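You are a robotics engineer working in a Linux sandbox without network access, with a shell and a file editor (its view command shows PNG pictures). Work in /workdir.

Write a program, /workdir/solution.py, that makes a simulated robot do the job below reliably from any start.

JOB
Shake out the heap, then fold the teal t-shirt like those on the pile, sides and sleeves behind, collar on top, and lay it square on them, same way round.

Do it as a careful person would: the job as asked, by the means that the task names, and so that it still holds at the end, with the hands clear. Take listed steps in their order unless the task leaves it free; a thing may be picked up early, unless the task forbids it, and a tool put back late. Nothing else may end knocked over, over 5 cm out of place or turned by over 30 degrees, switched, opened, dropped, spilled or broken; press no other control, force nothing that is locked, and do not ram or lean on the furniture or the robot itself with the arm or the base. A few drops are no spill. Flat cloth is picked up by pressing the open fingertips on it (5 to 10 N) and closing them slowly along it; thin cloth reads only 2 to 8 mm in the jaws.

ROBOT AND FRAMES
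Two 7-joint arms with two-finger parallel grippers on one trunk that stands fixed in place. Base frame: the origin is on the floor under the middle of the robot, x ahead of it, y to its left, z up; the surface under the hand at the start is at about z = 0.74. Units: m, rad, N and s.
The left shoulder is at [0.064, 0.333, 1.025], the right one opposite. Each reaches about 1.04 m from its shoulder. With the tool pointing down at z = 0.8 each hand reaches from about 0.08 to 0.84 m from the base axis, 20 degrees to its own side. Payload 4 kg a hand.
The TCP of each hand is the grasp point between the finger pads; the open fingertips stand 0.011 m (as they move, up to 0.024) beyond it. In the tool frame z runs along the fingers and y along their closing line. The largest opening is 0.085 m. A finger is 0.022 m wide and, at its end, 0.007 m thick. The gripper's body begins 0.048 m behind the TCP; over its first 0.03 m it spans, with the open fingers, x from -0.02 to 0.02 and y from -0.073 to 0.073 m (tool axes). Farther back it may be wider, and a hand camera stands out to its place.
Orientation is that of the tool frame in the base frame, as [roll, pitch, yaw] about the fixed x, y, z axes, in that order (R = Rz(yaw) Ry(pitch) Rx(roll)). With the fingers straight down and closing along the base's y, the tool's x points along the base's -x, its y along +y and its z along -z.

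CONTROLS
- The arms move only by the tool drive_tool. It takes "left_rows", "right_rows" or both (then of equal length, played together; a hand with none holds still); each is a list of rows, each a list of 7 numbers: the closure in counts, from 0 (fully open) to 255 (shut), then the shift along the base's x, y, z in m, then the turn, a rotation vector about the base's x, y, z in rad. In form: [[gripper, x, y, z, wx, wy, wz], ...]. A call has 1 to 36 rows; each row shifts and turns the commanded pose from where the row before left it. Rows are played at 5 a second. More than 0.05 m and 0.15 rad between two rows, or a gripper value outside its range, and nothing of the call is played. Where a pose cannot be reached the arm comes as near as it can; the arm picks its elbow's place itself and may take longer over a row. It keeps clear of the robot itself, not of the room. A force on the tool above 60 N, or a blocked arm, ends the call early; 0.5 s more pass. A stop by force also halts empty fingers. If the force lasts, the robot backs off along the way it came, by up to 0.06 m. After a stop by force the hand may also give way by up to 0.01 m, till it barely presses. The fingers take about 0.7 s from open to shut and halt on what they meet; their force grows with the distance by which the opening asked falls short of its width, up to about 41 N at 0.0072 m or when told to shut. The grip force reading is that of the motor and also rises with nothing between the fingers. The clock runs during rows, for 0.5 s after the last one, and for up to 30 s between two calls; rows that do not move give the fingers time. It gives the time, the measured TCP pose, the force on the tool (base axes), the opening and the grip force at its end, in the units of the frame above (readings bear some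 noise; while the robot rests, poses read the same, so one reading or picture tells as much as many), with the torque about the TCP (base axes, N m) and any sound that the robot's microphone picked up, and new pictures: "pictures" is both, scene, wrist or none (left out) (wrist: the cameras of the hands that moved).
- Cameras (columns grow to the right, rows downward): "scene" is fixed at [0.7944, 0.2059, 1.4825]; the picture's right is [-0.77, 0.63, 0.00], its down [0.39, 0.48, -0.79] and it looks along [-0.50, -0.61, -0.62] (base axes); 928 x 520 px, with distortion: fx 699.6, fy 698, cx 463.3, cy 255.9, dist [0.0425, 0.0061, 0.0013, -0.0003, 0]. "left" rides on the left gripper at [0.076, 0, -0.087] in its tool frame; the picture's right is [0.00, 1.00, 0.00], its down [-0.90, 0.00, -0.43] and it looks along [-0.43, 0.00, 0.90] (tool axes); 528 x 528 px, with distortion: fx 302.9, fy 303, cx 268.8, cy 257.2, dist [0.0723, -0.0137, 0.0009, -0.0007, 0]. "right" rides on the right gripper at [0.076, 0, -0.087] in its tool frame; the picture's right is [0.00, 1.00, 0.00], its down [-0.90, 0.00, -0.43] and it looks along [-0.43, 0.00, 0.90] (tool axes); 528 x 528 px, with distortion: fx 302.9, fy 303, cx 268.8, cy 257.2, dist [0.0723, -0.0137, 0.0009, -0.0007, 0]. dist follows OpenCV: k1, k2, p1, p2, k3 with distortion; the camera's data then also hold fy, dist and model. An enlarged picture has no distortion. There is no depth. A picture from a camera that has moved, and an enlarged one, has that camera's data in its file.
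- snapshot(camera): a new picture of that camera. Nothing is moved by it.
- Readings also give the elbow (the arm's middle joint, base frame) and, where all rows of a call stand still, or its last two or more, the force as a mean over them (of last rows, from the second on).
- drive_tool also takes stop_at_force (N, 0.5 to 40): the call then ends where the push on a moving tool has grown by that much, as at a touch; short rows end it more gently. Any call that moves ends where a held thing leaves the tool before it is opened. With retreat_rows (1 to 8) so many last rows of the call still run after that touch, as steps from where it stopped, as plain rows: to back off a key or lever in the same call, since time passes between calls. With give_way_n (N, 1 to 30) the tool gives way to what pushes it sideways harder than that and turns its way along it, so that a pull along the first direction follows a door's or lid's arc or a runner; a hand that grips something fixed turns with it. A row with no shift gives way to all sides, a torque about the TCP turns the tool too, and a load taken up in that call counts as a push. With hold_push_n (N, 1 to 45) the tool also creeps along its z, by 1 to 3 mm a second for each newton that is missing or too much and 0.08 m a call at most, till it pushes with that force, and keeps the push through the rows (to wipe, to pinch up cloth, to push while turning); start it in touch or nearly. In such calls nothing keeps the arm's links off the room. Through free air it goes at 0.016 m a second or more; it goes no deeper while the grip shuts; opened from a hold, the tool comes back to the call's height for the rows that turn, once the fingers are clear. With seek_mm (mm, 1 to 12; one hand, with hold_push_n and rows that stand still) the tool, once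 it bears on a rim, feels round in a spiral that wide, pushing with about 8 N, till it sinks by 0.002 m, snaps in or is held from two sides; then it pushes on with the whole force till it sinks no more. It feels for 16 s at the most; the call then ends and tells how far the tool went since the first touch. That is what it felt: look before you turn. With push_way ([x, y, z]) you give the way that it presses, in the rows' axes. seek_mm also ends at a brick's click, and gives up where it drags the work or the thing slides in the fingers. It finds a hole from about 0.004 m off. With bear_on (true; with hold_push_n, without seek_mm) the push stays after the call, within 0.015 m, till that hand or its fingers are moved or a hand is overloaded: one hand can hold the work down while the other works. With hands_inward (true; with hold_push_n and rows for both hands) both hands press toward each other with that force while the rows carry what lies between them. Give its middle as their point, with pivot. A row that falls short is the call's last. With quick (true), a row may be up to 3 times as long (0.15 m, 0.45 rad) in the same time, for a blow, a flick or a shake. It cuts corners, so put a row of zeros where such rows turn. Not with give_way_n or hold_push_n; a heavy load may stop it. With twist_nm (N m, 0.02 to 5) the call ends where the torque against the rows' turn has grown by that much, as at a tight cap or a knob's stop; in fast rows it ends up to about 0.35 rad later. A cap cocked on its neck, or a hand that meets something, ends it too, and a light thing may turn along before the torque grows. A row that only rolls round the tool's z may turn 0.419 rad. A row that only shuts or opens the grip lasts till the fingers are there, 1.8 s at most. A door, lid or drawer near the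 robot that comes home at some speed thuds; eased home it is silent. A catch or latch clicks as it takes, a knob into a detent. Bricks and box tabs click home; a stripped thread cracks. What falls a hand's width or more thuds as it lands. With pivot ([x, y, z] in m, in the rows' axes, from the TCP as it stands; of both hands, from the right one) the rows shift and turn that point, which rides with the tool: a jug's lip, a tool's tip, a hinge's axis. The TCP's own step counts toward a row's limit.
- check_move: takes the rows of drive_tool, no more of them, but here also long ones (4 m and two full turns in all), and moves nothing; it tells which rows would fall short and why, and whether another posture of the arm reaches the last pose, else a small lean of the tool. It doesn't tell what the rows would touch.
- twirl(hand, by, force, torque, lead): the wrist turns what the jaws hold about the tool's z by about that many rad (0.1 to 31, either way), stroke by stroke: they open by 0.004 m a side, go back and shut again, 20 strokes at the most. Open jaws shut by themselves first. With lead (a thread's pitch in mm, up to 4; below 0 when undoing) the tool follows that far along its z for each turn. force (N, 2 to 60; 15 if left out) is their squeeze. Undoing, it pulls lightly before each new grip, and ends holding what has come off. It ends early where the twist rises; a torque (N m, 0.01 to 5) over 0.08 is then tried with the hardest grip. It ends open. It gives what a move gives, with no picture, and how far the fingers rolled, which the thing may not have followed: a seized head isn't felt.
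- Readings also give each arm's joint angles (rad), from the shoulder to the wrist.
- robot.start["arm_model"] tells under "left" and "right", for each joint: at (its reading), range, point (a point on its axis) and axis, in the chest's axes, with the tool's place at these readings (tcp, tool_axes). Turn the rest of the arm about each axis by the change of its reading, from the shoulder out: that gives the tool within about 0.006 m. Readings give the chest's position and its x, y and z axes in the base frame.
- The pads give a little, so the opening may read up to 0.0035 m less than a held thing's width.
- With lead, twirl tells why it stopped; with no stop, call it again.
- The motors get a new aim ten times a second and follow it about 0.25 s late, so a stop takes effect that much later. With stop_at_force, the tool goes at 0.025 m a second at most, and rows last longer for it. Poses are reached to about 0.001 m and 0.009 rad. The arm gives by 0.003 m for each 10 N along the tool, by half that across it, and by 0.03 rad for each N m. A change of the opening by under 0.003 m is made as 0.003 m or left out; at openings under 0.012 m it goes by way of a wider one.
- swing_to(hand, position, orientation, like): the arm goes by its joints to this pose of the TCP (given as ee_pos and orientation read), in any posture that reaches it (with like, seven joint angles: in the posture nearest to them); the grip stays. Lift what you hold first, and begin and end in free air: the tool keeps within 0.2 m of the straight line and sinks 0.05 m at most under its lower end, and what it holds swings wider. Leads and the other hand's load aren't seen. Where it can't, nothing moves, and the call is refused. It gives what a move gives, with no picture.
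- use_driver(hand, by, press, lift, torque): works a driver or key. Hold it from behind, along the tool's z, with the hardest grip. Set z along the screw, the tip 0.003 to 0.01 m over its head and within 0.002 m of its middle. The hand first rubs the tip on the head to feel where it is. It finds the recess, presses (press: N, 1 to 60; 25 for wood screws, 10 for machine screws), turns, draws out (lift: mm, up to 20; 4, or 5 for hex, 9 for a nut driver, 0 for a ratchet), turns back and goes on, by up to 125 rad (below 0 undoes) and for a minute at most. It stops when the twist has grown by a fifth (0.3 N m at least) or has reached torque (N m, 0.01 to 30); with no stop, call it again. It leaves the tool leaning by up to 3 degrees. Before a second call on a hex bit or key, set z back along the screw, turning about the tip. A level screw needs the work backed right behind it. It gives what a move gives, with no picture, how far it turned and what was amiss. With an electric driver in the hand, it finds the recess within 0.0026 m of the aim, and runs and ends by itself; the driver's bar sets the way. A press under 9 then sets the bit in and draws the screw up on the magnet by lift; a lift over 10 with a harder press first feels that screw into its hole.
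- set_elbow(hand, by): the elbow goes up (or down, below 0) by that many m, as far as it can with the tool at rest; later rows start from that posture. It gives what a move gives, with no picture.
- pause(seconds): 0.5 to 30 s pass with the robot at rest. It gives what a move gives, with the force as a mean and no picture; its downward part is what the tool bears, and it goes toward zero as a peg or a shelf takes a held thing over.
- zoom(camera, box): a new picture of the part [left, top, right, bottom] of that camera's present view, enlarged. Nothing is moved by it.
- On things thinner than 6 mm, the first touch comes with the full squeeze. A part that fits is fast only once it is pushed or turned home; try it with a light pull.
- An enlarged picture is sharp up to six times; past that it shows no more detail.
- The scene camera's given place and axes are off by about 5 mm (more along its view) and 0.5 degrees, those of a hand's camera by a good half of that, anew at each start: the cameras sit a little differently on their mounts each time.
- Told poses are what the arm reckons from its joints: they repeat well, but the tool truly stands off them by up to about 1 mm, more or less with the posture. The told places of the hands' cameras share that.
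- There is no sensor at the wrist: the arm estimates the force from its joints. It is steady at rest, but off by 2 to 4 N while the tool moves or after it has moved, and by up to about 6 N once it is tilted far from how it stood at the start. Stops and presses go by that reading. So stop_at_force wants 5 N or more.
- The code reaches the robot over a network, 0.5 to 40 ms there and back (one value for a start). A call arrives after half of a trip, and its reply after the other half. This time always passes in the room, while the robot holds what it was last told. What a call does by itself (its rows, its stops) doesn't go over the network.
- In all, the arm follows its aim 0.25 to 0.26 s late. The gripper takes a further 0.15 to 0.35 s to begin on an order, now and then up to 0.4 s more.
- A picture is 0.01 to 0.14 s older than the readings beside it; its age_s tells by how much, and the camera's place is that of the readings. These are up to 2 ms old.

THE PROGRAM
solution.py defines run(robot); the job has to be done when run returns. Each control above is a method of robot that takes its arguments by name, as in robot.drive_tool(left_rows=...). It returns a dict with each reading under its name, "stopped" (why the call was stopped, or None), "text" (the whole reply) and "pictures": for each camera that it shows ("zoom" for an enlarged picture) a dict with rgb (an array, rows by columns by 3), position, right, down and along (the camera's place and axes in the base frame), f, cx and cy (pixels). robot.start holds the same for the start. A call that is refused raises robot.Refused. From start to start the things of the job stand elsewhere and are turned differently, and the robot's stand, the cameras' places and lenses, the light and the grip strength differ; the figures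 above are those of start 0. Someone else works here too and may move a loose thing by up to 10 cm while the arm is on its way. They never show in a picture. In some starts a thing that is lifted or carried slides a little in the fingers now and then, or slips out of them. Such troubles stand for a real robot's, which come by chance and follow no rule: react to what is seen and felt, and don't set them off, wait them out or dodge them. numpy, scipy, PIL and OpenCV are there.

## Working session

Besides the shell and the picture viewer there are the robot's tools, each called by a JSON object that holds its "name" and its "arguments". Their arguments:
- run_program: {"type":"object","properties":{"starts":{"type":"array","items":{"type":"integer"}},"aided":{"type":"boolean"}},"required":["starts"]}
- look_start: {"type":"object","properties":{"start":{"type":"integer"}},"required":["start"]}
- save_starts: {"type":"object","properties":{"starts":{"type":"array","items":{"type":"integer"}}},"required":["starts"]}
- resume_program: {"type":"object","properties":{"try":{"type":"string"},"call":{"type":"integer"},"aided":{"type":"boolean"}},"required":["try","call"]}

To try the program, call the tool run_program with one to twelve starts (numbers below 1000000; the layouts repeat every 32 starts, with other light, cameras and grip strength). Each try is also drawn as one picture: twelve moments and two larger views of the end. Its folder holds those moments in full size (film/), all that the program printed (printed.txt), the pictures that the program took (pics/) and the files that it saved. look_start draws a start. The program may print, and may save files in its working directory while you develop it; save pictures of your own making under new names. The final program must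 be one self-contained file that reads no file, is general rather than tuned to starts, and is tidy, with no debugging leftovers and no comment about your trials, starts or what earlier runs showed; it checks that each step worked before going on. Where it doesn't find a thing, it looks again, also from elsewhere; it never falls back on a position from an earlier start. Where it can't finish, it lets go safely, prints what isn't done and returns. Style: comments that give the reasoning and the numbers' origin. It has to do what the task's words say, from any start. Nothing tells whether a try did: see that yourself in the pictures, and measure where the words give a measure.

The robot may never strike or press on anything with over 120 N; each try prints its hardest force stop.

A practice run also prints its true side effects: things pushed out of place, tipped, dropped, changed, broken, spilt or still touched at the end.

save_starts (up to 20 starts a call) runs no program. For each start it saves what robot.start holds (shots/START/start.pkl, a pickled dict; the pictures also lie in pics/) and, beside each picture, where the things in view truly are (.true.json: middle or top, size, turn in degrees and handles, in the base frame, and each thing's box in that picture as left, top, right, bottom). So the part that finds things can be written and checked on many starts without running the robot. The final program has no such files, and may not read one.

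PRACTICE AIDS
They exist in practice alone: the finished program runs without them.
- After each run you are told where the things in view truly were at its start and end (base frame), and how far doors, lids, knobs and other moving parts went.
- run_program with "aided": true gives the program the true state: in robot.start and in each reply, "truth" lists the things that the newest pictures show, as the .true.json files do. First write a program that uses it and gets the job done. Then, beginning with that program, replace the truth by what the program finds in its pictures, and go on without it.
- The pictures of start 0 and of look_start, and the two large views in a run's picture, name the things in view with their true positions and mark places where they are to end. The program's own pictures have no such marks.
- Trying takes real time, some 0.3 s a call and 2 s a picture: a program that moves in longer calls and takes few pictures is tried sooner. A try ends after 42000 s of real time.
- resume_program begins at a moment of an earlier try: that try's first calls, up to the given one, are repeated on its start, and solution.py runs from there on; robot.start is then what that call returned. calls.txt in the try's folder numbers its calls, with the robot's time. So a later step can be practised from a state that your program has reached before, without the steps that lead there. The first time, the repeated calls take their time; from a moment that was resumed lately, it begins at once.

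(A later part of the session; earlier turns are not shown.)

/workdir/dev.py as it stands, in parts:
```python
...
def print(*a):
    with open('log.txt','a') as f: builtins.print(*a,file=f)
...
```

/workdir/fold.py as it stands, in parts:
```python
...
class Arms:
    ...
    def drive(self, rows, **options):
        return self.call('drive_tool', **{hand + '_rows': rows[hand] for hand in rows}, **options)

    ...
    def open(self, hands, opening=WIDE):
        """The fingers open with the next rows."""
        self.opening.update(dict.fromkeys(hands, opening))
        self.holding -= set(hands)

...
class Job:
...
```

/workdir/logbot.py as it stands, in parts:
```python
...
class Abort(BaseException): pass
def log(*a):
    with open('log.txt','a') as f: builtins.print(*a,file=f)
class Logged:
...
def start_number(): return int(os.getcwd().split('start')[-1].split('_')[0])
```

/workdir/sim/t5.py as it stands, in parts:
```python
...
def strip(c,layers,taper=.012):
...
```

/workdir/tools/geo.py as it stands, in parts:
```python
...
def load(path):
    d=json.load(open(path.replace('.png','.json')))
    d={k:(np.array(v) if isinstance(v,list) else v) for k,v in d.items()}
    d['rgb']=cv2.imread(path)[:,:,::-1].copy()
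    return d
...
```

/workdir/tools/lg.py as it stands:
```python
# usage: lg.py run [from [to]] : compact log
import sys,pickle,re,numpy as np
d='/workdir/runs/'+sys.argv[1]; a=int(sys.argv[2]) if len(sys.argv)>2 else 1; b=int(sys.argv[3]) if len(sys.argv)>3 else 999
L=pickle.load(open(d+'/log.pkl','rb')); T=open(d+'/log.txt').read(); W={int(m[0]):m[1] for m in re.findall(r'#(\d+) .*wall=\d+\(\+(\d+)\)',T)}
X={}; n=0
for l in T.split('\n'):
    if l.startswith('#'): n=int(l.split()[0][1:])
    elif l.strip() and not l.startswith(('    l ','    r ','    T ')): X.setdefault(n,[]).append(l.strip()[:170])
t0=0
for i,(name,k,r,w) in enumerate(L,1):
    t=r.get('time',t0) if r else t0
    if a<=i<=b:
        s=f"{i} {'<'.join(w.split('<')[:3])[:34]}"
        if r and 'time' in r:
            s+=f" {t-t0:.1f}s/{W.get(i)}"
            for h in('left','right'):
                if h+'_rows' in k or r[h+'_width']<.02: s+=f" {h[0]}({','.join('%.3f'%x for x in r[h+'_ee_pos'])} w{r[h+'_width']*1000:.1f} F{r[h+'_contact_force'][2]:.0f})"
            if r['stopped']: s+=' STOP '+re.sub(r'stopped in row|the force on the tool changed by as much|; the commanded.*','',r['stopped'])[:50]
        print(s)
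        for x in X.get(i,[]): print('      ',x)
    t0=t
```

```bash
cd /workdir; cat > /tmp/dur2.py <<'E'
import pickle,glob,re,sys,numpy as np
for d in sorted(glob.glob('/workdir/runs/0*')):
    try: L=pickle.load(open(d+'/log.pkl','rb'))
    except Exception as e: continue
    t=0; g={'left':0,'right':0}; out=[]
    for i,x in enumerate(L,1):
        name,k,r=x[:3]
        if r is None or 'time' not in r: continue
        dt=r['time']-t; t=r['time']
        if name=='drive_tool':
            for h in g:
                if h+'_rows' in k:
                    R=np.array(k[h+'_rows'],float); G=np.r_[g[h],R[:,0]]; ch=np.diff(G)>1; g[h]=R[-1,0]
                    sh=np.linalg.norm(R[:,1:4],axis=1)
                    if ch.any() and sh[ch].max()>0 and R[:,0].max()>200: out.append(f"{i}{h[0]} n{len(R)} g{G[0]:.0f}>{G[-1]:.0f} sh{sh[ch].max()*1000:.1f} {'P' if 'hold_push_n' in k else ''} {dt:.1f}s w{r[h+'_width']*1000:.1f}{'!' if r['stopped'] else ''}")
    if out: print(d[14:],' | '.join(out[:6]))
E
python /tmp/dur2.py | cut -c1-330
```

```text
007_start11 5r n20 g0>255 sh1.2  5.4s w0.0 | 9l n1 g0>255 sh2.4  1.2s w0.0 | 14r n9 g0>255 sh44.1  1.0s w21.1! | 19l n7 g0>255 sh48.8  1.7s w0.0
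007_start19 5r n20 g0>255 sh1.1  4.5s w0.0 | 9l n1 g0>255 sh1.4  2.2s w0.0 | 14r n8 g0>255 sh46.3  1.0s w2.4!
007_start20 5r n20 g0>255 sh0.8  4.5s w0.0
007_start24 5r n20 g0>255 sh0.6  4.7s w0.0 | 9l n1 g0>255 sh1.2  2.0s w0.0 | 14r n7 g0>255 sh43.1  0.9s w12.9!
007_start27 5r n20 g0>255 sh0.7  4.7s w0.0 | 9l n1 g0>255 sh1.4  1.4s w0.0 | 14r n7 g0>255 sh47.8  0.9s w39.9!
007_start28 5r n21 g0>255 sh1.0  4.9s w0.0 | 9l n1 g0>255 sh1.3  1.3s w0.0 | 14r n8 g0>255 sh45.4  1.7s w0.0!
007_start29 5r n20 g0>255 sh0.6  4.5s w0.0 | 9l n1 g0>255 sh0.9  1.4s w0.0 | 14r n8 g0>255 sh48.9  1.7s w0.0!
007_start3 5r n20 g0>255 sh0.9  4.7s w0.0 | 9l n1 g0>255 sh1.2  1.6s w0.0 | 14r n8 g0>255 sh48.4  1.2s w0.0 | 19l n7 g0>255 sh46.7  1.2s w0.0!
007_start30 5r n20 g0>255 sh0.7  4.6s w0.0 | 9l n1 g0>255 sh0.9  1.3s w0.0 | 14r n7 g0>255 sh45.1  0.8s w50.5!
007_start31 5r n20 g0>255 sh0.8  4.5s w0.0 | 9l n1 g0>255 sh2.3  2.3s w0.0 | 14r n6 g0>255 sh48.6  1.2s w0.0
007_start4 5r n21 g0>255 sh1.5  4.9s w0.0
007_start7 5r n20 g0>255 sh0.8  5.5s w0.0 | 9l n1 g0>255 sh1.0  2.2s w0.0 | 14r n9 g0>255 sh45.3  1.6s w0.0!
009_start0 11l n4 g165>255 sh0.1 P 10.9s w0.3 | 11r n4 g165>255 sh0.1 P 10.9s w0.0
009_start1 11l n6 g105>255 sh0.1 P 7.7s w0.0 | 11r n6 g105>255 sh0.1 P 7.7s w0.0
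009_start10 11l n6 g105>255 sh0.1 P 11.9s w19.5! | 11r n6 g105>255 sh0.1 P 11.9s w20.3!
009_start12 11l n4 g165>255 sh0.1 P 2.3s w0.0 | 11r n4 g165>255 sh0.1 P 2.3s w0.0
009_start16 11l n6 g105>255 sh0.1 P 3.5s w0.0 | 11r n6 g105>255 sh0.1 P 3.5s w0.0
009_start19 11l n6 g105>255 sh0.1 P 2.0s w30.4! | 11r n6 g105>255 sh0.1 P 2.0s w30.0!
009_start2 11l n10 g0>255 sh0.1 P 1.9s w71.4! | 11r n10 g0>255 sh0.1 P 1.9s w75.2!
009_start23 11l n10 g0>255 sh0.1 P 1.7s w71.8! | 11r n10 g0>255 sh0.1 P 1.7s w75.1!
009_start29 11l n10 g0>255 sh0.1 P 1.8s w71.0! | 11r n10 g0>255 sh0.1 P 1.8s w75.5!
009_start31 11l n6 g105>255 sh0.1 P 2.3s w30.5! | 11r n6 g105>255 sh0.1 P 2.3s w20.5!
009_start5 11l n10 g0>255 sh0.1 P 4.9s w24.8! | 11r n10 g0>255 sh0.1 P 4.9s w22.8!
009_start9 11l n4 g165>255 sh0.1 P 2.3s w0.0 | 11r n4 g165>255 sh0.1 P 2.3s w0.0
010_start0 24l n6 g105>255 sh1.5  2.7s w0.0 | 24r n6 g105>255 sh1.5  2.7s w0.0 | 28l n10 g0>255 sh4.0  3.8s w0.0 | 28r n10 g0>255 sh4.0  3.8s w0.0
010_start1 21l n6 g105>255 sh1.5  2.8s w0.0 | 21r n6 g105>255 sh1.5  2.8s w0.0 | 25l n10 g0>255 sh4.0  3.5s w0.0 | 25r n10 g0>255 sh4.0  3.5s w0.0
010_start10 14l n6 g105>255 sh1.5  3.3s w0.0 | 14r n6 g105>255 sh1.5  3.3s w0.0 | 18l n10 g0>255 sh4.0  1.8s w35.2! | 18r n10 g0>255 sh4.0  1.8s w35.5!
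010_start19 10l n10 g0>255 sh4.0  3.8s w0.0 | 10r n10 g0>255 sh4.0  3.8s w0.0 | 31l n6 g105>255 sh1.5  2.7s w0.0 | 31r n6 g105>255 sh1.5  2.7s w0.0
010_start5 10l n10 g0>255 sh4.0  4.6s w0.0 | 10r n10 g0>255 sh4.0  4.6s w0.0 | 31l n6 g105>255 sh1.5  2.9s w0.0 | 31r n6 g105>255 sh1.5  2.9s w0.0
010_start9 17l n6 g105>255 sh1.5  7.5s w0.0 | 17r n6 g105>255 sh1.5  7.5s w0.0 | 21l n10 g0>255 sh4.0  4.5s w0.0 | 21r n10 g0>255 sh4.0  4.5s w0.0
013_start0 9r n4 g0>255 sh0.3  6.2s w7.2 | 19l n4 g216>255 sh0.3  6.1s w6.3 | 31r n4 g216>255 sh0.3  6.1s w6.0 | 42l n4 g216>255 sh0.3  2.1s w5.1 | 53r n4 g216>255 sh0.3  6.1s w6.9 | 65l n4 g216>255 sh0.3  2.3s w4.5
013_start1 9r n4 g0>255 sh0.3  3.4s w8.0 | 19l n4 g216>255 sh0.3  2.4s w3.6 | 30r n4 g216>255 sh0.3  6.1s w6.4 | 41l n4 g216>255 sh0.3  6.2s w4.0 | 52r n4 g216>255 sh0.3  1.8s w6.0 | 64l n4 g216>255 sh0.3  2.2s w4.8
013_start10 9r n4 g0>255 sh0.3  3.3s w9.9 | 19l n4 g216>255 sh0.3  1.8s w8.0 | 30r n4 g216>255 sh0.3  6.1s w6.4 | 44r n4 g216>255 sh0.3  6.2s w5.1 | 62l n4 g216>255 sh0.3  6.2s w4.8 | 62r n4 g216>255 sh0.3  6.2s w3.5
013_start11 9r n4 g0>255 sh0.3  3.4s w8.4 | 19l n4 g216>255 sh0.3  2.0s w8.4 | 30r n4 g216>255 sh0.3  6.1s w8.4 | 41l n4 g216>255 sh0.3  6.1s w6.5 | 52r n4 g216>255 sh0.3  2.4s w4.3 | 63l n4 g216>255 sh0.3  2.2s w3.6
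013_start16 9r n4 g0>255 sh0.3  3.3s w8.4 | 19l n4 g216>255 sh0.3  1.7s w4.3 | 30r n4 g216>255 sh0.3  6.1s w5.5 | 42l n4 g216>255 sh0.3  2.4s w3.1 | 53r n4 g216>255 sh0.3  6.1s w6.0 | 68r n4 g216>255 sh0.3  2.1s w1.7
013_start18 9r n4 g0>255 sh0.3  3.5s w7.5 | 19l n4 g216>255 sh0.3  2.2s w4.4 | 30r n4 g216>255 sh0.3  2.2s w4.0 | 44r n4 g216>255 sh0.3  6.2s w5.2 | 62l n4 g216>255 sh0.3  6.2s w6.4 | 62r n4 g216>255 sh0.3  6.2s w4.0
013_start19 9r n4 g0>255 sh0.3  3.7s w7.6 | 19l n4 g216>255 sh0.3  6.2s w6.4 | 30r n4 g216>255 sh0.3  2.2s w4.8 | 41l n4 g216>255 sh0.3  6.2s w4.4 | 52r n4 g216>255 sh0.3  6.1s w6.8 | 70r n4 g216>255 sh0.3  6.2s w8.0
013_start2 9r n4 g0>255 sh0.3  3.3s w8.7 | 19l n4 g216>255 sh0.3  1.9s w6.1 | 30r n4 g216>255 sh0.3  6.2s w7.6 | 41l n4 g216>255 sh0.3  6.1s w6.1 | 52r n4 g216>255 sh0.3  6.2s w6.1 | 63l n4 g216>255 sh0.3  6.1s w4.9
013_start20 9r n4 g0>255 sh0.3  4.1s w8.8 | 19l n4 g216>255 sh0.3  1.6s w9.2 | 39r n4 g0>255 sh0.3  2.4s w0.0 | 52r n9 g216>255 sh43.3  3.1s w6.5 | 61l n4 g216>255 sh0.3  1.8s w5.9 | 72r n4 g216>255 sh0.3  2.2s w4.0
013_start27 9r n4 g0>255 sh0.3  3.4s w6.3 | 19l n4 g216>255 sh0.3  6.1s w6.3 | 30r n4 g216>255 sh0.3  6.2s w4.8 | 41l n4 g216>255 sh0.3  1.7s w6.7 | 52r n4 g216>255 sh0.3  1.8s w7.6 | 64l n4 g216>255 sh0.3  6.2s w3.6
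013_start29 9r n4 g0>255 sh0.3  3.3s w7.0 | 19l n4 g216>255 sh0.3  6.1s w6.7 | 30r n4 g216>255 sh0.3  6.2s w6.7 | 42l n4 g216>255 sh0.3  6.1s w3.8 | 57r n4 g216>255 sh0.3  6.1s w4.5 | 75l n4 g216>255 sh0.3  6.2s w6.7
013_start31 9r n4 g0>255 sh0.3  3.3s w7.3 | 19l n4 g216>255 sh0.3  1.8s w7.6 | 31r n4 g216>255 sh0.3  2.1s w4.3 | 42l n4 g216>255 sh0.3  6.2s w5.7 | 53r n4 g216>255 sh0.3  2.1s w3.5 | 64l n4 g216>255 sh0.3  2.4s w4.1
```

```bash
cd /workdir; cat > /tmp/rows.py <<'E'
import pickle,sys,numpy as np
np.set_printoptions(suppress=True,linewidth=200)
L=pickle.load(open('/workdir/runs/'+sys.argv[1]+'/log.pkl','rb')); t=0
for i,x in enumerate(L,1):
    name,k,r=x[:3]
    if r is None or 'time' not in r: continue
    dt=r['time']-t; t=r['time']
    if int(sys.argv[2])<=i<=int(sys.argv[3]):
        print(i,name,f'{dt:.1f}s',{a:b for a,b in k.items() if 'rows' not in a},'w',r['left_width'],r['right_width'],r['stopped'])
        for h in('left','right'):
            if h+'_rows' in k:
                R=np.array(k[h+'_rows']); print('   ',h,'g',R[:,0].round().astype(int),'sh',(1000*np.linalg.norm(R[:,1:4],axis=1)).round(1),'rot',np.linalg.norm(R[:,4:],axis=1).round(3))
        for l in r['text'].split('\n'):
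            if (':' not in l or l.split(':')[0] not in r) and 'allow a turn' not in l and l.strip() and 'picture' not in l: print('    >',l[:200])
E
python /tmp/rows.py 007_start11 4 14; python /tmp/rows.py 010_start9 15 22; python /tmp/rows.py 010_start0 22 29; python /tmp/rows.py 013_start20 50 53
```

```text
4 drive_tool 2.0s {'pictures': 'none'} w 0.0852 0.0852 None
    right g [0 0 0 0 0 0 0] sh [46.7 46.7 46.7 46.7 33.3 33.3 33.3] rot [0.065 0.065 0.065 0.065 0.    0.    0.   ]
5 drive_tool 5.4s {'pictures': 'both'} w 0.0852 0.0 None
    right g [255 255 255 255 255 255 255 255 255 255 255 255 255 255 255 255 255 255 255 255] sh [ 1.2 47.9 47.9 47.9 47.9 47.9 47.9 47.9 47.9 45.5 45.5 45.5 45.5 45.5 45.5 45.5 45.5 45.5 45.5 45.5] rot [0.007 0.06  0.06  0.06  0.06  0.06  0.06  0.06  0.06  0.103 0.103 0.103 0.103 0.103 0.103 0.103 0.103 0.103 0.103 0.103]
6 drive_tool 4.2s {'pictures': 'both'} w 0.0852 0.0 None
    left g [0 0 0 0 0 0 0 0] sh [48.5 48.5 48.5 48.5 48.5 48.5 48.5 48.5] rot [0.075 0.075 0.075 0.075 0.075 0.075 0.075 0.075]
7 drive_tool 1.4s {'pictures': 'both'} w 0.0852 0.0 None
    left g [0 0 0 0] sh [44.4 44.4 44.4 44.4] rot [0.079 0.079 0.079 0.079]
8 drive_tool 1.8s {'pictures': 'both'} w 0.0852 0.0 None
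    left g [0 0 0 0 0 0] sh [40. 40. 40. 45. 45. 45.] rot [0.01 0.01 0.01 0.   0.   0.  ]
9 drive_tool 1.2s {'pictures': 'both'} w 0.0 0.0 None
    left g [255] sh [2.4] rot [0.003]
10 drive_tool 7.1s {'pictures': 'both'} w 0.0 0.0852 None
    left g [255 255 255 255 255 255 255 255 255 255 255 255 255 255 255 255 255 255 255 255 255 255 255 255 255] sh [46.2 46.2 46.2 46.2 46.2 46.2 46.2 46.2 46.2 46.2 41.7 41.7 41.7 41.7 41.7 41.7 39.8 39.8 39.8 39.8 30.  30.  30.  30.  30. ] rot [0.037 0.037 0.037 0.037 0.037 0.037 0.037 0.037 0.037 0.037 0.037 0.037 0.037 0.037 0.037 0.037 0.019 0.019 0.019 0.019 0.    0.    0.    0.    0.   ]
    right g [255 255 255 255 255 255 255 255 255 255 255 255 255 255 255 255   0   0   0   0   0   0   0   0   0] sh [16.6 16.6 16.6 16.6 16.6 16.6 16.6 16.6 16.6 16.6 21.9 21.9 21.9 21.9 21.9 21.9 22.1 22.1 22.1 22.1 46.9 46.9 46.9 46.9 46.9] rot [0.013 0.013 0.013 0.013 0.013 0.013 0.013 0.013 0.013 0.013 0.073 0.073 0.073 0.073 0.073 0.073 0.049 0.049 0.049 0.049 0.143 0.143 0.143 0.143 0.143]
11 drive_tool 3.0s {'pictures': 'both'} w 0.0 0.0852 None
    right g [0 0 0 0 0 0 0 0] sh [44.5 44.5 44.5 44.5 44.5 44.5 44.5 44.5] rot [0.015 0.015 0.015 0.015 0.015 0.015 0.015 0.015]
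12 drive_tool 1.6s {'pictures': 'both'} w 0.0 0.0852 None
    right g [0 0 0 0] sh [44.6 44.6 44.6 44.6] rot [0.079 0.079 0.079 0.079]
13 drive_tool 4.8s {'pictures': 'both'} w 0.0 0.0852 None
    right g [0 0 0 0 0 0 0 0 0 0 0 0 0] sh [46.2 46.2 46.2 46.2 46.2 46.2 46.2 46.2 46.2 46.2 45.  45.  45. ] rot [0.094 0.094 0.094 0.094 0.094 0.094 0.094 0.094 0.094 0.094 0.    0.    0.   ]
14 drive_tool 1.0s {'pictures': 'both'} w 0.0 0.0211 stopped in row 1 (right hand): the arm was blocked (upper arm on something outside); the commanded pose is now the measured one
    right g [255 255 255 255 255 255 255 255 255] sh [44.1 44.1 44.1 44.1 44.1 44.1 44.1 44.1 44.1] rot [0.083 0.083 0.083 0.083 0.083 0.083 0.083 0.083 0.083]
    > the right upper arm leant on something, up to 33 N
15 drive_tool 1.4s {'stop_at_force': 6} w 0.0504 0.0504 stopped in row 1 (left hand): the force on the tool changed by as much as was asked; the commanded pose now lies on the row's line, as far along as the tool got
    left g [105] sh [40.] rot [0.]
    right g [105] sh [40.] rot [0.]
16 drive_tool 1.1s {} w 0.0504 0.0508 None
    left g [105 105 105] sh [2. 0. 0.] rot [0. 0. 0.]
    right g [105 105 105] sh [2. 0. 0.] rot [0. 0. 0.]
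17 drive_tool 7.5s {} w 0.0 0.0 None
    left g [135 165 195 255 255 255] sh [1.5 1.1 0.8 0.6 0.  0. ] rot [0. 0. 0. 0. 0. 0.]
    right g [135 165 195 255 255 255] sh [1.5 1.1 0.8 0.6 0.  0. ] rot [0. 0. 0. 0. 0. 0.]
18 drive_tool 1.4s {'quick': False} w 0.0849 0.0849 None
    left g [0 0] sh [27.1 15. ] rot [0.009 0.004]
    right g [0 0] sh [28.1 15. ] rot [0.005 0.   ]
19 drive_tool 1.8s {'stop_at_force': 6} w 0.0851 0.0849 stopped in row 1 (left hand): the force on the tool changed by as much as was asked; the commanded pose now lies on the row's line, as far along as the tool got
    left g [0] sh [40.] rot [0.]
    right g [0] sh [40.] rot [0.]
20 drive_tool 1.1s {} w 0.0851 0.0851 None
    left g [0 0 0] sh [2. 0. 0.] rot [0. 0. 0.]
    right g [0 0 0] sh [2. 0. 0.] rot [0. 0. 0.]
21 drive_tool 4.5s {} w 0.0 0.0 None
    left g [ 30  60  90 120 150 180 210 255 255 255] sh [4.  2.8 2.2 1.7 1.3 0.9 0.6 0.4 0.  0. ] rot [0. 0. 0. 0. 0. 0. 0. 0. 0. 0.]
    right g [ 30  60  90 120 150 180 210 255 255 255] sh [4.  2.8 2.2 1.7 1.3 0.9 0.6 0.4 0.  0. ] rot [0. 0. 0. 0. 0. 0. 0. 0. 0. 0.]
22 drive_tool 1.4s {'quick': False} w 0.0851 0.0851 None
    left g [0 0] sh [27.1 15. ] rot [0.008 0.004]
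    right g [0 0] sh [27.6 15. ] rot [0.005 0.   ]
22 drive_tool 1.3s {'stop_at_force': 6} w 0.0504 0.0501 stopped in row 1 (left hand): the force on the tool changed by as much as was asked; the commanded pose now lies on the row's line, as far along as the tool got
    left g [105] sh [40.] rot [0.]
    right g [105] sh [40.] rot [0.]
23 drive_tool 1.1s {} w 0.0504 0.0501 None
    left g [105 105 105] sh [2. 0. 0.] rot [0. 0. 0.]
    right g [105 105 105] sh [2. 0. 0.] rot [0. 0. 0.]
24 drive_tool 2.7s {} w 0.0 0.0 None
    left g [135 165 195 255 255 255] sh [1.5 1.1 0.8 0.6 0.  0. ] rot [0. 0. 0. 0. 0. 0.]
    right g [135 165 195 255 255 255] sh [1.5 1.1 0.8 0.6 0.  0. ] rot [0. 0. 0. 0. 0. 0.]
25 drive_tool 1.4s {'quick': False} w 0.0852 0.0852 None
    left g [0 0] sh [24.3 15. ] rot [0.008 0.004]
    right g [0 0] sh [25.6 15. ] rot [0.002 0.   ]
26 drive_tool 1.9s {'stop_at_force': 6} w 0.0852 0.0852 stopped in row 1 (left hand): the force on the tool changed by as much as was asked; the commanded pose now lies on the row's line, as far along as the tool got
    left g [0] sh [40.] rot [0.]
    right g [0] sh [40.] rot [0.]
27 drive_tool 1.1s {} w 0.0852 0.0852 None
    left g [0 0 0] sh [2. 0. 0.] rot [0. 0. 0.]
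    right g [0 0 0] sh [2. 0. 0.] rot [0. 0. 0.]
28 drive_tool 3.8s {} w 0.0 0.0 None
    left g [ 30  60  90 120 150 180 210 255 255 255] sh [4.  2.8 2.2 1.7 1.3 0.9 0.6 0.4 0.  0. ] rot [0. 0. 0. 0. 0. 0. 0. 0. 0. 0.]
    right g [ 30  60  90 120 150 180 210 255 255 255] sh [4.  2.8 2.2 1.7 1.3 0.9 0.6 0.4 0.  0. ] rot [0. 0. 0. 0. 0. 0. 0. 0. 0. 0.]
29 drive_tool 2.1s {'quick': False} w 0.0852 0.0852 None
    left g [0 0] sh [24.4 15. ] rot [0.004 0.004]
    right g [0 0] sh [26.7 15. ] rot [0.003 0.   ]
51 pause 7.6s {'seconds': 0.5} w 0.0851 0.0072 None
52 drive_tool 3.1s {'quick': False, 'pictures': 'scene'} w 0.0851 0.0065 None
    left g [0 0 0 0 0 0 0 0 0] sh [0.3 0.  0.  0.  0.  0.  0.  0.  0. ] rot [0.005 0.    0.    0.    0.    0.    0.    0.    0.   ]
    right g [255 255 255 255 255 255 255 255 255] sh [43.3 45.1 45.1 45.1 45.1 45.  45.  44.9 44.9] rot [0.034 0.041 0.041 0.041 0.037 0.041 0.041 0.041 0.041]
53 drive_tool 2.1s {'quick': True, 'pictures': 'scene'} w 0.0851 0.0059 None
    right g [255 255 255 255 255 255] sh [69.5 67.  65.2 64.6 64.2 63.7] rot [0.055 0.093 0.214 0.206 0.197 0.201]
```

```bash
cd /workdir; cat > exp3.py <<'E'
"""development only: which rows make the controller wait for the fingers?"""
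import sys; sys.path.insert(0,'/workdir')
import numpy as np, traceback, fold, logbot
from logbot import log
fold.print=log
def jig(g,a,r=0,n=3,ax=0):
    rows=[]
    for s in ([1,-2,1] if n==3 else [1,-1]*(n//2)):
        row=[g,0,0,0,0,0,r*s]; row[1+ax]=a*s; rows.append(row)
    return rows
S=lambda g:[[g,0,0,0,0,0,0]]
UP=[[255,0,0,.002,0,0,0]]*3+[[255,0,0,.03,0,0,0]]*2
V={0:[jig(255,.0012),jig(255,.0012),UP],1:[jig(255,.003),jig(255,.003),UP],2:[jig(255,.006),jig(255,.006),UP],
   3:[jig(255,0,.02),jig(255,0,.02),UP],4:[jig(255,.0015,.01),jig(255,.0015,.01),UP],5:[S(216),jig(255,.0012),UP],
   6:[S(216),jig(255,.003),UP],7:[S(216),UP,jig(255,.003)],8:[jig(216,.003),jig(216,.003),UP],9:[jig(255,.0012,n=6),UP],
   10:[jig(216,.0012,n=4),jig(255,.0012,n=4),UP],11:[jig(255,.003,n=6),UP]}
class A(fold.Arms):
    def shut(s,hands):
        for rows in V[logbot.start_number()%32]: s.drive({'right':[[float(x) for x in r] for r in rows]})
        raise logbot.Abort('end')
def run(robot):
    R=logbot.Logged(robot,1500,False); job=fold.Job(R); job.arms=A(R)
    try: job.run()
    except (Exception,logbot.Abort): log(traceback.format_exc())
E
cp solution.py v/solution_014.py
cat > solution.py <<'E'
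import sys; sys.path.insert(0,'/workdir')
from exp3 import run
E
python -c "import exp3; print(exp3.V[0], exp3.V[9])"
```

```text
[[[255, 0.0012, 0, 0, 0, 0, 0], [255, -0.0024, 0, 0, 0, 0, 0], [255, 0.0012, 0, 0, 0, 0, 0]], [[255, 0.0012, 0, 0, 0, 0, 0], [255, -0.0024, 0, 0, 0, 0, 0], [255, 0.0012, 0, 0, 0, 0, 0]], [[255, 0, 0, 0.002, 0, 0, 0], [255, 0, 0, 0.002, 0, 0, 0], [255, 0, 0, 0.002, 0, 0, 0], [255, 0, 0, 0.03, 0, 0, 0], [255, 0, 0, 0.03, 0, 0, 0]]] [[[255, 0.0012, 0, 0, 0, 0, 0], [255, -0.0012, 0, 0, 0, 0, 0], [255, 0.0012, 0, 0, 0, 0, 0], [255, -0.0012, 0, 0, 0, 0, 0], [255, 0.0012, 0, 0, 0, 0, 0], [255, -0.0012, 0, 0, 0, 0, 0]], [[255, 0, 0, 0.002, 0, 0, 0], [255, 0, 0, 0.002, 0, 0, 0], [255, 0, 0, 0.002, 0, 0, 0], [255, 0, 0, 0.03, 0, 0, 0], [255, 0, 0, 0.03, 0, 0, 0]]]
```

{"name": "run_program", "arguments": {"starts": [0,1,2,3,4,5,6,7,8,9,10,11], "aided": true}}

```text
start 0: the program ran to its end; ended at 34 s after 16 calls; force stops 0; side effects: shop tee is still touched; picture: runs/015_start0/film.png
truly, at the start (base frame, m): teal t-shirt middle [0.63, -0.384, 0.786], its own corners (two of the hem, then the upper outer ends) [[0.527, -0.354, 0.742], [0.561, -0.368, 0.741], [0.539, -0.436, 0.77], [0.537, -0.422, 0.744]], the middle of its top edge [0.69, -0.398, 0.819], 13% lying open; folded teal t-shirt middle [0.44, 0.113, 0.775], turned -101.0 degrees; folded teal t-shirt middle [0.454, 0.104, 0.755], turned -103.0 degrees; stock board middle [0.448, 0.108, 0.743], turned -102.0 degrees
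truly, at the end (base frame, m): teal t-shirt middle [0.63, -0.384, 0.795], its own corners (two of the hem, then the upper outer ends) [[0.524, -0.352, 0.742], [0.56, -0.368, 0.741], [0.54, -0.436, 0.771], [0.555, -0.422, 0.763]], the middle of its top edge [0.694, -0.392, 0.806], 12% lying open; folded teal t-shirt middle [0.44, 0.113, 0.775], turned -101.0 degrees; folded teal t-shirt middle [0.454, 0.104, 0.755], turned -103.0 degrees; stock board middle [0.448, 0.108, 0.743], turned -102.0 degrees

start 1: the program ran to its end; ended at 35 s after 16 calls; force stops 0; side effects: shop tee is still touched; picture: runs/015_start1/film.png
truly, at the start (base frame, m): teal t-shirt middle [0.611, -0.505, 0.786], its own corners (two of the hem, then the upper outer ends) [[0.504, -0.505, 0.742], [0.541, -0.509, 0.741], [0.539, -0.58, 0.77], [0.533, -0.567, 0.744]], the middle of its top edge [0.674, -0.501, 0.818], 13% lying open; folded teal t-shirt middle [0.444, 0.057, 0.775], turned -89.0 degrees; folded teal t-shirt middle [0.462, 0.05, 0.755], turned -92.0 degrees; stock board middle [0.452, 0.053, 0.743], turned -90.0 degrees
truly, at the end (base frame, m): teal t-shirt middle [0.613, -0.502, 0.805], its own corners (two of the hem, then the upper outer ends) [[0.502, -0.505, 0.742], [0.54, -0.509, 0.741], [0.551, -0.591, 0.77], [0.553, -0.557, 0.78]], the middle of its top edge [0.68, -0.504, 0.813], 12% lying open; folded teal t-shirt middle [0.444, 0.057, 0.775], turned -89.0 degrees; folded teal t-shirt middle [0.462, 0.05, 0.755], turned -92.0 degrees; stock board middle [0.452, 0.053, 0.743], turned -90.0 degrees

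start 2: the program ran to its end; ended at 33 s after 16 calls; force stops 0; side effects: shop tee is still touched; picture: runs/015_start2/film.png
truly, at the start (base frame, m): teal t-shirt middle [0.628, -0.351, 0.786], its own corners (two of the hem, then the upper outer ends) [[0.546, -0.282, 0.742], [0.572, -0.308, 0.741], [0.524, -0.361, 0.77], [0.529, -0.348, 0.744]], the middle of its top edge [0.678, -0.389, 0.819], 12% lying open; folded teal t-shirt middle [0.487, 0.161, 0.775], turned -79.0 degrees; folded teal t-shirt middle [0.503, 0.164, 0.755], turned -81.0 degrees; stock board middle [0.496, 0.159, 0.743], turned -80.0 degrees
truly, at the end (base frame, m): teal t-shirt middle [0.627, -0.35, 0.796], its own corners (two of the hem, then the upper outer ends) [[0.545, -0.279, 0.742], [0.571, -0.308, 0.741], [0.522, -0.362, 0.769], [0.538, -0.351, 0.768]], the middle of its top edge [0.683, -0.372, 0.81], 12% lying open; folded teal t-shirt middle [0.487, 0.161, 0.775], turned -79.0 degrees; folded teal t-shirt middle [0.503, 0.164, 0.755], turned -81.0 degrees; stock board middle [0.496, 0.159, 0.743], turned -80.0 degrees

start 3: the program ran to its end; ended at 31 s after 16 calls; force stops 0; side effects: shop tee is still touched; picture: runs/015_start3/film.png
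truly, at the start (base frame, m): teal t-shirt middle [0.615, -0.325, 0.786], its own corners (two of the hem, then the upper outer ends) [[0.515, -0.285, 0.742], [0.548, -0.303, 0.741], [0.52, -0.368, 0.77], [0.52, -0.354, 0.744]], the middle of its top edge [0.675, -0.345, 0.818], 13% lying open; folded teal t-shirt middle [0.422, 0.207, 0.775], turned -91.0 degrees; folded teal t-shirt middle [0.439, 0.198, 0.755], turned -94.0 degrees; stock board middle [0.43, 0.203, 0.743], turned -92.0 degrees
truly, at the end (base frame, m): teal t-shirt middle [0.616, -0.324, 0.795], its own corners (two of the hem, then the upper outer ends) [[0.514, -0.284, 0.742], [0.548, -0.303, 0.741], [0.52, -0.369, 0.77], [0.536, -0.356, 0.765]], the middle of its top edge [0.675, -0.337, 0.816], 12% lying open; folded teal t-shirt middle [0.422, 0.207, 0.775], turned -91.0 degrees; folded teal t-shirt middle [0.439, 0.198, 0.755], turned -94.0 degrees; stock board middle [0.43, 0.203, 0.743], turned -92.0 degrees

start 4: the program ran to its end; ended at 30 s after 16 calls; force stops 0; side effects: shop tee is still touched; picture: runs/015_start4/film.png
truly, at the start (base frame, m): teal t-shirt middle [0.533, -0.398, 0.786], its own corners (two of the hem, then the upper outer ends) [[0.427, -0.38, 0.742], [0.463, -0.39, 0.741], [0.449, -0.459, 0.77], [0.446, -0.446, 0.744]], the middle of its top edge [0.595, -0.405, 0.819], 13% lying open; folded teal t-shirt middle [0.411, 0.213, 0.775], turned -97.0 degrees; folded teal t-shirt middle [0.426, 0.199, 0.755], turned -99.0 degrees; stock board middle [0.418, 0.208, 0.743], turned -98.0 degrees
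truly, at the end (base frame, m): teal t-shirt middle [0.534, -0.398, 0.795], its own corners (two of the hem, then the upper outer ends) [[0.425, -0.379, 0.742], [0.462, -0.39, 0.741], [0.451, -0.459, 0.771], [0.463, -0.444, 0.763]], the middle of its top edge [0.592, -0.399, 0.811], 12% lying open; folded teal t-shirt middle [0.411, 0.213, 0.775], turned -97.0 degrees; folded teal t-shirt middle [0.426, 0.199, 0.755], turned -99.0 degrees; stock board middle [0.418, 0.208, 0.743], turned -98.0 degrees

start 5: the program ran to its end; ended at 32 s after 16 calls; force stops 0; side effects: shop tee is still touched; picture: runs/015_start5/film.png
truly, at the start (base frame, m): teal t-shirt middle [0.639, -0.448, 0.786], its own corners (two of the hem, then the upper outer ends) [[0.542, -0.402, 0.742], [0.573, -0.421, 0.741], [0.54, -0.484, 0.77], [0.541, -0.47, 0.744]], the middle of its top edge [0.696, -0.473, 0.819], 13% lying open; folded teal t-shirt middle [0.473, 0.203, 0.775], turned -89.0 degrees; folded teal t-shirt middle [0.491, 0.196, 0.755], turned -92.0 degrees; stock board middle [0.481, 0.198, 0.743], turned -90.0 degrees
truly, at the end (base frame, m): teal t-shirt middle [0.64, -0.447, 0.796], its own corners (two of the hem, then the upper outer ends) [[0.54, -0.4, 0.742], [0.573, -0.421, 0.741], [0.542, -0.484, 0.771], [0.559, -0.472, 0.767]], the middle of its top edge [0.701, -0.462, 0.814], 12% lying open; folded teal t-shirt middle [0.473, 0.203, 0.775], turned -89.0 degrees; folded teal t-shirt middle [0.491, 0.196, 0.755], turned -92.0 degrees; stock board middle [0.481, 0.198, 0.743], turned -90.0 degrees

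start 6: the program ran to its end; ended at 33 s after 16 calls; force stops 0; side effects: shop tee is still touched; picture: runs/015_start6/film.png
truly, at the start (base frame, m): teal t-shirt middle [0.598, -0.326, 0.786], its own corners (two of the hem, then the upper outer ends) [[0.498, -0.288, 0.742], [0.53, -0.305, 0.741], [0.503, -0.37, 0.77], [0.503, -0.356, 0.744]], the middle of its top edge [0.658, -0.345, 0.818], 12% lying open; folded teal t-shirt middle [0.465, 0.175, 0.775], turned -98.0 degrees; folded teal t-shirt middle [0.48, 0.162, 0.755], turned -100.0 degrees; stock board middle [0.473, 0.169, 0.743], turned -99.0 degrees
truly, at the end (base frame, m): teal t-shirt middle [0.598, -0.325, 0.795], its own corners (two of the hem, then the upper outer ends) [[0.495, -0.286, 0.742], [0.53, -0.305, 0.742], [0.503, -0.371, 0.77], [0.517, -0.358, 0.764]], the middle of its top edge [0.658, -0.336, 0.814], 12% lying open; folded teal t-shirt middle [0.465, 0.175, 0.775], turned -98.0 degrees; folded teal t-shirt middle [0.48, 0.162, 0.755], turned -100.0 degrees; stock board middle [0.473, 0.169, 0.743], turned -99.0 degrees

start 7: the program ran to its end; ended at 32 s after 16 calls; force stops 0; side effects: shop tee is still touched; picture: runs/015_start7/film.png
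truly, at the start (base frame, m): teal t-shirt middle [0.619, -0.316, 0.786], its own corners (two of the hem, then the upper outer ends) [[0.515, -0.289, 0.742], [0.549, -0.302, 0.741], [0.529, -0.37, 0.77], [0.527, -0.356, 0.744]], the middle of its top edge [0.68, -0.329, 0.819], 12% lying open; folded teal t-shirt middle [0.476, 0.23, 0.775], turned -91.0 degrees; folded teal t-shirt middle [0.493, 0.22, 0.755], turned -94.0 degrees; stock board middle [0.484, 0.225, 0.743], turned -92.0 degrees
truly, at the end (base frame, m): teal t-shirt middle [0.619, -0.317, 0.795], its own corners (two of the hem, then the upper outer ends) [[0.513, -0.287, 0.742], [0.549, -0.302, 0.741], [0.53, -0.371, 0.77], [0.541, -0.357, 0.761]], the middle of its top edge [0.685, -0.32, 0.811], 12% lying open; folded teal t-shirt middle [0.476, 0.23, 0.775], turned -91.0 degrees; folded teal t-shirt middle [0.493, 0.22, 0.755], turned -94.0 degrees; stock board middle [0.484, 0.225, 0.743], turned -92.0 degrees

start 8: the program ran to its end; ended at 34 s after 16 calls; force stops 0; side effects: shop tee is still touched; picture: runs/015_start8/film.png
truly, at the start (base frame, m): teal t-shirt middle [0.596, -0.413, 0.786], its own corners (two of the hem, then the upper outer ends) [[0.506, -0.356, 0.742], [0.534, -0.379, 0.741], [0.494, -0.437, 0.77], [0.497, -0.423, 0.744]], the middle of its top edge [0.651, -0.444, 0.818], 13% lying open; folded teal t-shirt middle [0.415, 0.089, 0.775], turned -86.0 degrees; folded teal t-shirt middle [0.431, 0.086, 0.755], turned -89.0 degrees; stock board middle [0.423, 0.085, 0.743], turned -87.0 degrees
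truly, at the end (base frame, m): teal t-shirt middle [0.596, -0.413, 0.795], its own corners (two of the hem, then the upper outer ends) [[0.504, -0.353, 0.742], [0.534, -0.378, 0.741], [0.494, -0.438, 0.771], [0.511, -0.429, 0.764]], the middle of its top edge [0.658, -0.435, 0.811], 12% lying open; folded teal t-shirt middle [0.415, 0.089, 0.775], turned -86.0 degrees; folded teal t-shirt middle [0.431, 0.086, 0.755], turned -89.0 degrees; stock board middle [0.423, 0.085, 0.743], turned -87.0 degrees

start 9: the program ran to its end; ended at 36 s after 21 calls; force stops 0; side effects: shop tee is still touched; picture: runs/015_start9/film.png
truly, at the start (base frame, m): teal t-shirt middle [0.582, -0.271, 0.786], its own corners (two of the hem, then the upper outer ends) [[0.476, -0.255, 0.742], [0.511, -0.264, 0.741], [0.499, -0.334, 0.77], [0.495, -0.32, 0.744]], the middle of its top edge [0.644, -0.277, 0.819], 12% lying open
truly, at the end (base frame, m): teal t-shirt middle [0.583, -0.271, 0.795], its own corners (two of the hem, then the upper outer ends) [[0.474, -0.254, 0.742], [0.511, -0.264, 0.741], [0.5, -0.335, 0.772], [0.511, -0.32, 0.761]], the middle of its top edge [0.643, -0.268, 0.809], 12% lying open; folded teal t-shirt middle [0.428, 0.338, 0.775], turned -85.0 degrees; folded teal t-shirt middle [0.444, 0.337, 0.755], turned -87.0 degrees; stock board middle [0.436, 0.335, 0.743], turned -86.0 degrees

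start 10: the program ran to its end; ended at 35 s after 16 calls; force stops 0; side effects: shop tee is still touched; picture: runs/015_start10/film.png
truly, at the start (base frame, m): teal t-shirt middle [0.691, -0.271, 0.786], its own corners (two of the hem, then the upper outer ends) [[0.609, -0.2, 0.742], [0.634, -0.227, 0.741], [0.586, -0.279, 0.77], [0.591, -0.266, 0.744]], the middle of its top edge [0.74, -0.309, 0.819], 12% lying open
truly, at the end (base frame, m): teal t-shirt middle [0.69, -0.27, 0.798], its own corners (two of the hem, then the upper outer ends) [[0.609, -0.199, 0.742], [0.634, -0.227, 0.741], [0.584, -0.28, 0.768], [0.599, -0.27, 0.774]], the middle of its top edge [0.743, -0.289, 0.814], 12% lying open; folded teal t-shirt middle [0.544, 0.301, 0.775], turned -92.0 degrees; folded teal t-shirt middle [0.561, 0.291, 0.755], turned -94.0 degrees; stock board middle [0.552, 0.297, 0.743], turned -93.0 degrees

start 11: the program ran to its end; ended at 30 s after 15 calls; force stops 0; side effects: shop tee is still touched; picture: runs/015_start11/film.png
truly, at the start (base frame, m): teal t-shirt middle [0.636, -0.307, 0.786], its own corners (two of the hem, then the upper outer ends) [[0.529, -0.297, 0.742], [0.565, -0.305, 0.741], [0.556, -0.375, 0.77], [0.552, -0.362, 0.744]], the middle of its top edge [0.698, -0.31, 0.819], 12% lying open; folded teal t-shirt middle [0.423, 0.196, 0.775], turned -84.0 degrees; folded teal t-shirt middle [0.44, 0.196, 0.755], turned -86.0 degrees; stock board middle [0.432, 0.193, 0.743], turned -85.0 degrees
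truly, at the end (base frame, m): teal t-shirt middle [0.636, -0.307, 0.795], its own corners (two of the hem, then the upper outer ends) [[0.527, -0.296, 0.742], [0.565, -0.305, 0.741], [0.557, -0.376, 0.771], [0.569, -0.359, 0.763]], the middle of its top edge [0.696, -0.306, 0.816], 12% lying open; folded teal t-shirt middle [0.423, 0.196, 0.775], turned -84.0 degrees; folded teal t-shirt middle [0.44, 0.196, 0.755], turned -86.0 degrees; stock board middle [0.432, 0.193, 0.743], turned -85.0 degrees
```

```bash
cd /workdir; for s in 0 1 2 3 4 5 6 7 8 9 10 11; do echo "== $s"; python tools/lg.py 015_start$s 13 30 | grep -v "^  " | grep -E "shut|grasp" | grep -v photo | cut -c1-150; done
```

```text
== 0
13 move<grasp<step 2.2s/186 r(0.645,-0.376,0.843 w85.2 F-1)
14 grasp<step 1.5s/199 r(0.645,-0.376,0.843 w32.7 F1)
15 grasp<step 1.2s/176 r(0.645,-0.376,0.843 w7.2 F1)
16 grasp<step 2.2s/276 r(0.645,-0.376,0.908 w7.2 F-1)
== 1
13 move<grasp<step 1.7s/96 r(0.624,-0.491,0.842 w85.3 F1)
14 grasp<step 1.6s/213 r(0.625,-0.491,0.843 w42.3 F2)
15 grasp<step 1.1s/167 r(0.624,-0.491,0.842 w7.6 F0)
16 grasp<step 1.6s/198 r(0.625,-0.491,0.909 w7.6 F-1)
== 2
13 move<grasp<step 1.6s/84 r(0.640,-0.349,0.842 w85.1 F0)
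14 grasp<step 1.2s/157 r(0.640,-0.349,0.842 w39.5 F2)
15 grasp<step 1.1s/175 r(0.639,-0.349,0.842 w8.7 F-0)
16 grasp<step 2.3s/260 r(0.640,-0.349,0.906 w8.7 F1)
== 3
13 move<grasp<step 1.6s/123 r(0.629,-0.320,0.842 w85.3 F-1)
14 grasp<step 1.6s/231 r(0.629,-0.320,0.843 w27.9 F0)
15 grasp<step 1.1s/173 r(0.629,-0.320,0.842 w8.0 F1)
16 grasp<step 1.5s/200 r(0.629,-0.320,0.908 w7.6 F-0)
== 4
13 move<grasp<step 1.5s/67 r(0.545,-0.390,0.842 w85.2 F2)
14 grasp<step 1.1s/139 r(0.544,-0.390,0.842 w52.0 F1)
15 grasp<step 1.1s/153 r(0.545,-0.390,0.841 w7.7 F1)
16 grasp<step 1.5s/193 r(0.544,-0.390,0.907 w7.1 F-1)
== 5
13 move<grasp<step 1.6s/109 r(0.649,-0.439,0.842 w85.2 F1)
14 grasp<step 2.3s/353 r(0.650,-0.440,0.842 w12.8 F2)
15 grasp<step 1.1s/170 r(0.649,-0.439,0.843 w8.0 F2)
16 grasp<step 1.5s/178 r(0.649,-0.439,0.909 w8.0 F0)
== 6
13 move<grasp<step 1.6s/103 r(0.607,-0.323,0.842 w85.1 F0)
14 grasp<step 2.9s/423 r(0.607,-0.322,0.842 w13.3 F1)
15 grasp<step 1.1s/169 r(0.607,-0.323,0.842 w6.8 F0)
16 grasp<step 1.6s/190 r(0.607,-0.322,0.909 w6.5 F-1)
== 7
13 move<grasp<step 1.7s/95 r(0.630,-0.309,0.841 w85.3 F1)
14 grasp<step 2.5s/341 r(0.631,-0.309,0.841 w13.2 F2)
15 grasp<step 1.5s/185 r(0.629,-0.309,0.908 w7.3 F-0)
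16 grasp<step 1.2s/108 r(0.630,-0.309,0.908 w7.3 F-1)
== 8
13 move<grasp<step 1.6s/94 r(0.610,-0.411,0.840 w85.2 F-1)
14 grasp<step 1.1s/151 r(0.610,-0.411,0.841 w45.6 F1)
15 grasp<step 1.2s/179 r(0.610,-0.411,0.840 w10.5 F2)
16 grasp<step 1.5s/211 r(0.609,-0.411,0.907 w6.9 F-0)
== 9
17 move<grasp<step 2.3s/8 l(0.494,0.414,1.171 w85.1 F1) r(0.583,-0.270,1.040 w85.1 F2)
19 move<grasp<step 1.4s/63 r(0.594,-0.263,0.843 w85.1 F1)
20 grasp<step 1.7s/226 r(0.594,-0.263,0.842 w20.7 F1)
21 grasp<step 1.5s/201 r(0.593,-0.263,0.908 w6.4 F-1)
== 10
13 move<grasp<step 1.7s/108 r(0.705,-0.269,0.842 w85.1 F0)
14 grasp<step 1.9s/260 r(0.705,-0.269,0.842 w28.0 F-0)
15 grasp<step 1.8s/276 r(0.705,-0.269,0.842 w9.9 F0)
16 grasp<step 1.6s/194 r(0.704,-0.269,0.907 w9.6 F-0)
== 11
13 move<grasp<step 1.5s/81 r(0.647,-0.296,0.843 w85.2 F1)
14 grasp<step 1.8s/284 r(0.647,-0.296,0.843 w26.8 F-0)
15 grasp<step 1.6s/238 r(0.646,-0.296,0.908 w7.9 F-0)
```

```bash
cd /workdir
python /tmp/k.py; cat tools/final.py
```

```text
013_start10 73 [  0.501   0.039 -19.834] N [0.234 0.002] (array([0.236, 0.003]), np.float64(-0.5), 0.81) false [0.66, 0.43, 0.57] cr 0.000 0.000
014_start74 123 [  0.502   0.051 -19.679] N [ 0.234 -0.014] (array([ 0.236, -0.01 ]), np.float64(-0.0), 0.8) false [0.24, 0.54, 0.55] cr 0.017 0.001
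014_start75 96 [  0.477  -0.039 -20.758] N [ 0.241 -0.005] (array([ 0.235, -0.005]), np.float64(0.2), 0.79) false [0.48, 0.55, 0.58] cr 0.000 0.001
014_start91 125 [  0.463   0.011 -17.971] N [ 0.236 -0.029] (array([ 0.232, -0.028]), np.float64(1.3), 0.79) false [0.42, 0.7, 0.57] cr 0.012 0.011
014_start94 205 [  0.478  -0.006 -23.779] N [ 0.238 -0.032] (array([ 0.236, -0.027]), np.float64(-3.9), 0.81) false [0.39, 0.4, 0.65] cr 0.078 0.010
013_start29 86 [  0.463  -0.074 -30.562] N [ 0.224 -0.021] (array([ 0.227, -0.008]), np.float64(3.9), 0.77) false [0.63, 0.52, 0.72] cr 0.091 0.003
013_start10 56 [  0.545  -0.094 -74.312] N [ 0.234 -0.002] (array([0.234, 0.005]), np.float64(-2.9), 0.78) false [0.48, 0.57, 0.57] cr 0.000 0.000
014_start74 70 [  0.595  -0.12  -80.003] N [ 0.219 -0.011] (array([ 0.218, -0.011]), np.float64(-0.5), 0.75) false [0.57, 0.57, 0.61] cr 0.000 0.006
014_start74 88 [  0.609  -0.133 -82.161] N [ 0.223 -0.017] (array([ 0.221, -0.009]), np.float64(-0.7), 0.77) false [0.56, 0.47, 0.53] cr 0.026 0.013
014_start74 106 [  0.619  -0.134 -84.058] N [ 0.228 -0.012] (array([ 0.225, -0.009]), np.float64(-2.4), 0.79) false [0.61, 0.49, 0.53] cr 0.004 0.001
014_start75 60 [  0.561  -0.248 -83.965] N [0.153 0.014] (array([0.175, 0.02 ]), np.float64(-9.2), 0.65) false [0.43, 0.41, 0.59] cr 0.034 0.010
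014_start75 79 [  0.548  -0.229 -78.338] N [0.164 0.006] (array([0.193, 0.034]), np.float64(-8.2), 0.62) false [0.48, 0.23, 0.52] cr 0.033 0.005
014_start82 60 [  0.546  -0.271 -71.235] N [ 0.217 -0.014] (array([ 0.221, -0.011]), np.float64(-1.5), 0.77) false [0.53, 0.69, 0.29] cr 0.000 0.012
014_start82 104 [  0.531  -0.253 -72.968] N [ 0.227 -0.008] (array([ 0.23 , -0.005]), np.float64(-1.2), 0.8) false [0.49, 0.48, 0.53] cr 0.000 0.000
014_start91 108 [  0.536  -0.117 -68.646] N [ 0.211 -0.021] (array([ 0.218, -0.015]), np.float64(-0.4), 0.74) false [0.53, 0.44, 0.57] cr 0.000 0.000
014_start94 187 [  0.587  -0.208 -76.503] N [ 0.173 -0.039] (array([ 0.18 , -0.021]), np.float64(-6.6), 0.65) false [0.35, 0.38, 0.3] cr 0.018 0.036
013_start10 89 [0.484 0.294 1.277] N [ 0.221 -0.006] (array([ 0.222, -0.001]), np.float64(-6.1), 0.83) false [0.6, 0.65, 0.59] cr 0.016 0.000
014_start74 139 [ 0.49   0.304 -2.186] N [ 0.226 -0.004] (array([ 0.223, -0.001]), np.float64(-2.8), 0.78) false [0.61, 0.62, 0.51] cr 0.024 0.009
014_start75 112 [0.374 0.193 8.668] N [0.201 0.021] (array([ 0.213, -0.021]), np.float64(-3.3), 0.74) false [0.62, 0.6, 0.63] cr 0.056 0.012
014_start64 4 [  0.373   0.125 -10.779] N  (array([ 0.232, -0.003]), np.float64(-0.5), 0.81) false [0.6, 0.57, 0.57] cr 0.044 0.000
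014_start65 4 [0.374 0.059 1.631] N  (array([ 0.231, -0.004]), np.float64(-1.7), 0.8) false [0.6, 0.54, 0.54] cr 0.041 0.000
014_start66 4 [ 0.423  0.146 11.448] N  (array([ 0.231, -0.005]), np.float64(-0.9), 0.81) false [0.48, 0.6, 0.58] cr 0.053 0.000
014_start69 4 [0.405 0.199 1.551] N  (array([ 0.233, -0.007]), np.float64(-1.0), 0.81) false [0.59, 0.59, 0.56] cr 0.049 0.000
014_start74 4 [ 0.476  0.301 -0.931] N  (array([ 0.23, -0.01]), np.float64(-1.1), 0.82) false [0.68, 0.58, 0.58] cr 0.052 0.000
014_start75 4 [0.359 0.186 6.509] N  (array([ 0.232, -0.006]), np.float64(-0.4), 0.79) false [0.57, 0.61, 0.57] cr 0.053 0.000
# usage: final.py per px_per_m z run:call[,call] ... : view in the pile's axes (truth), red = pile's true box, green = +-2.5 cm
from replay import *
per,k,z=int(sys.argv[1]),float(sys.argv[2]),float(sys.argv[3]); ims=[]
for a in sys.argv[4:]:
    name,calls=a.split(':'); R=Run(name)
    P0=[t for x in R.L if x[2] for t in x[2].get('truth',[]) if t['name'].startswith('folded') and t['centre'][2]>.77][-1]
    pose=np.array([*P0['centre'][:2],P0['yaw']+90])
    for n in map(int,calls.split(',')):
        g=np.stack(np.meshgrid(np.arange(.25,-.25,-1/k),np.arange(.21,-.21,-1/k),indexing='ij'),-1); W=np.dstack([fold.placed(pose,g),np.full(g.shape[:2],z)])
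        ph=R.photo(n); u,v=fold.project(ph.picture,W); im=cv2.remap(np.clip(ph.rgb*1.3,0,255).astype(np.uint8)[...,::-1].copy(),u,v,cv2.INTER_CUBIC)
        P=lambda q:(int(round((.21-q[1])*k)),int(round((.25-q[0])*k)))
        for m,c in((0,(0,0,255)),(.025,(0,200,0)),(-.025,(0,200,0))): cv2.rectangle(im,P((.186+m,.143+m)),P((-.186-m,-.143-m)),c,1)
        T=R.truth(n)
        if T and 'own_corners' in T:
            for q,c in zip(fold.own(pose,np.array(T['own_corners']+[T['neck']])[:,:2]),[(0,0,255)]*2+[(255,0,0)]*2+[(255,255,255)]): cv2.circle(im,P(q),3,c,-1)
            for q in fold.own(pose,np.array(T['corners'])[:,:2]): cv2.circle(im,P(q),3,(255,0,255),-1)
        cv2.putText(im,f"{R.n}:{n} top {T and T.get('top_z')} eye {fold.own(pose,ph.eye[:2]).round(2)}",(3,14),0,.45,(0,0,255),1); ims.append(im)
sheet(ims,per)
```

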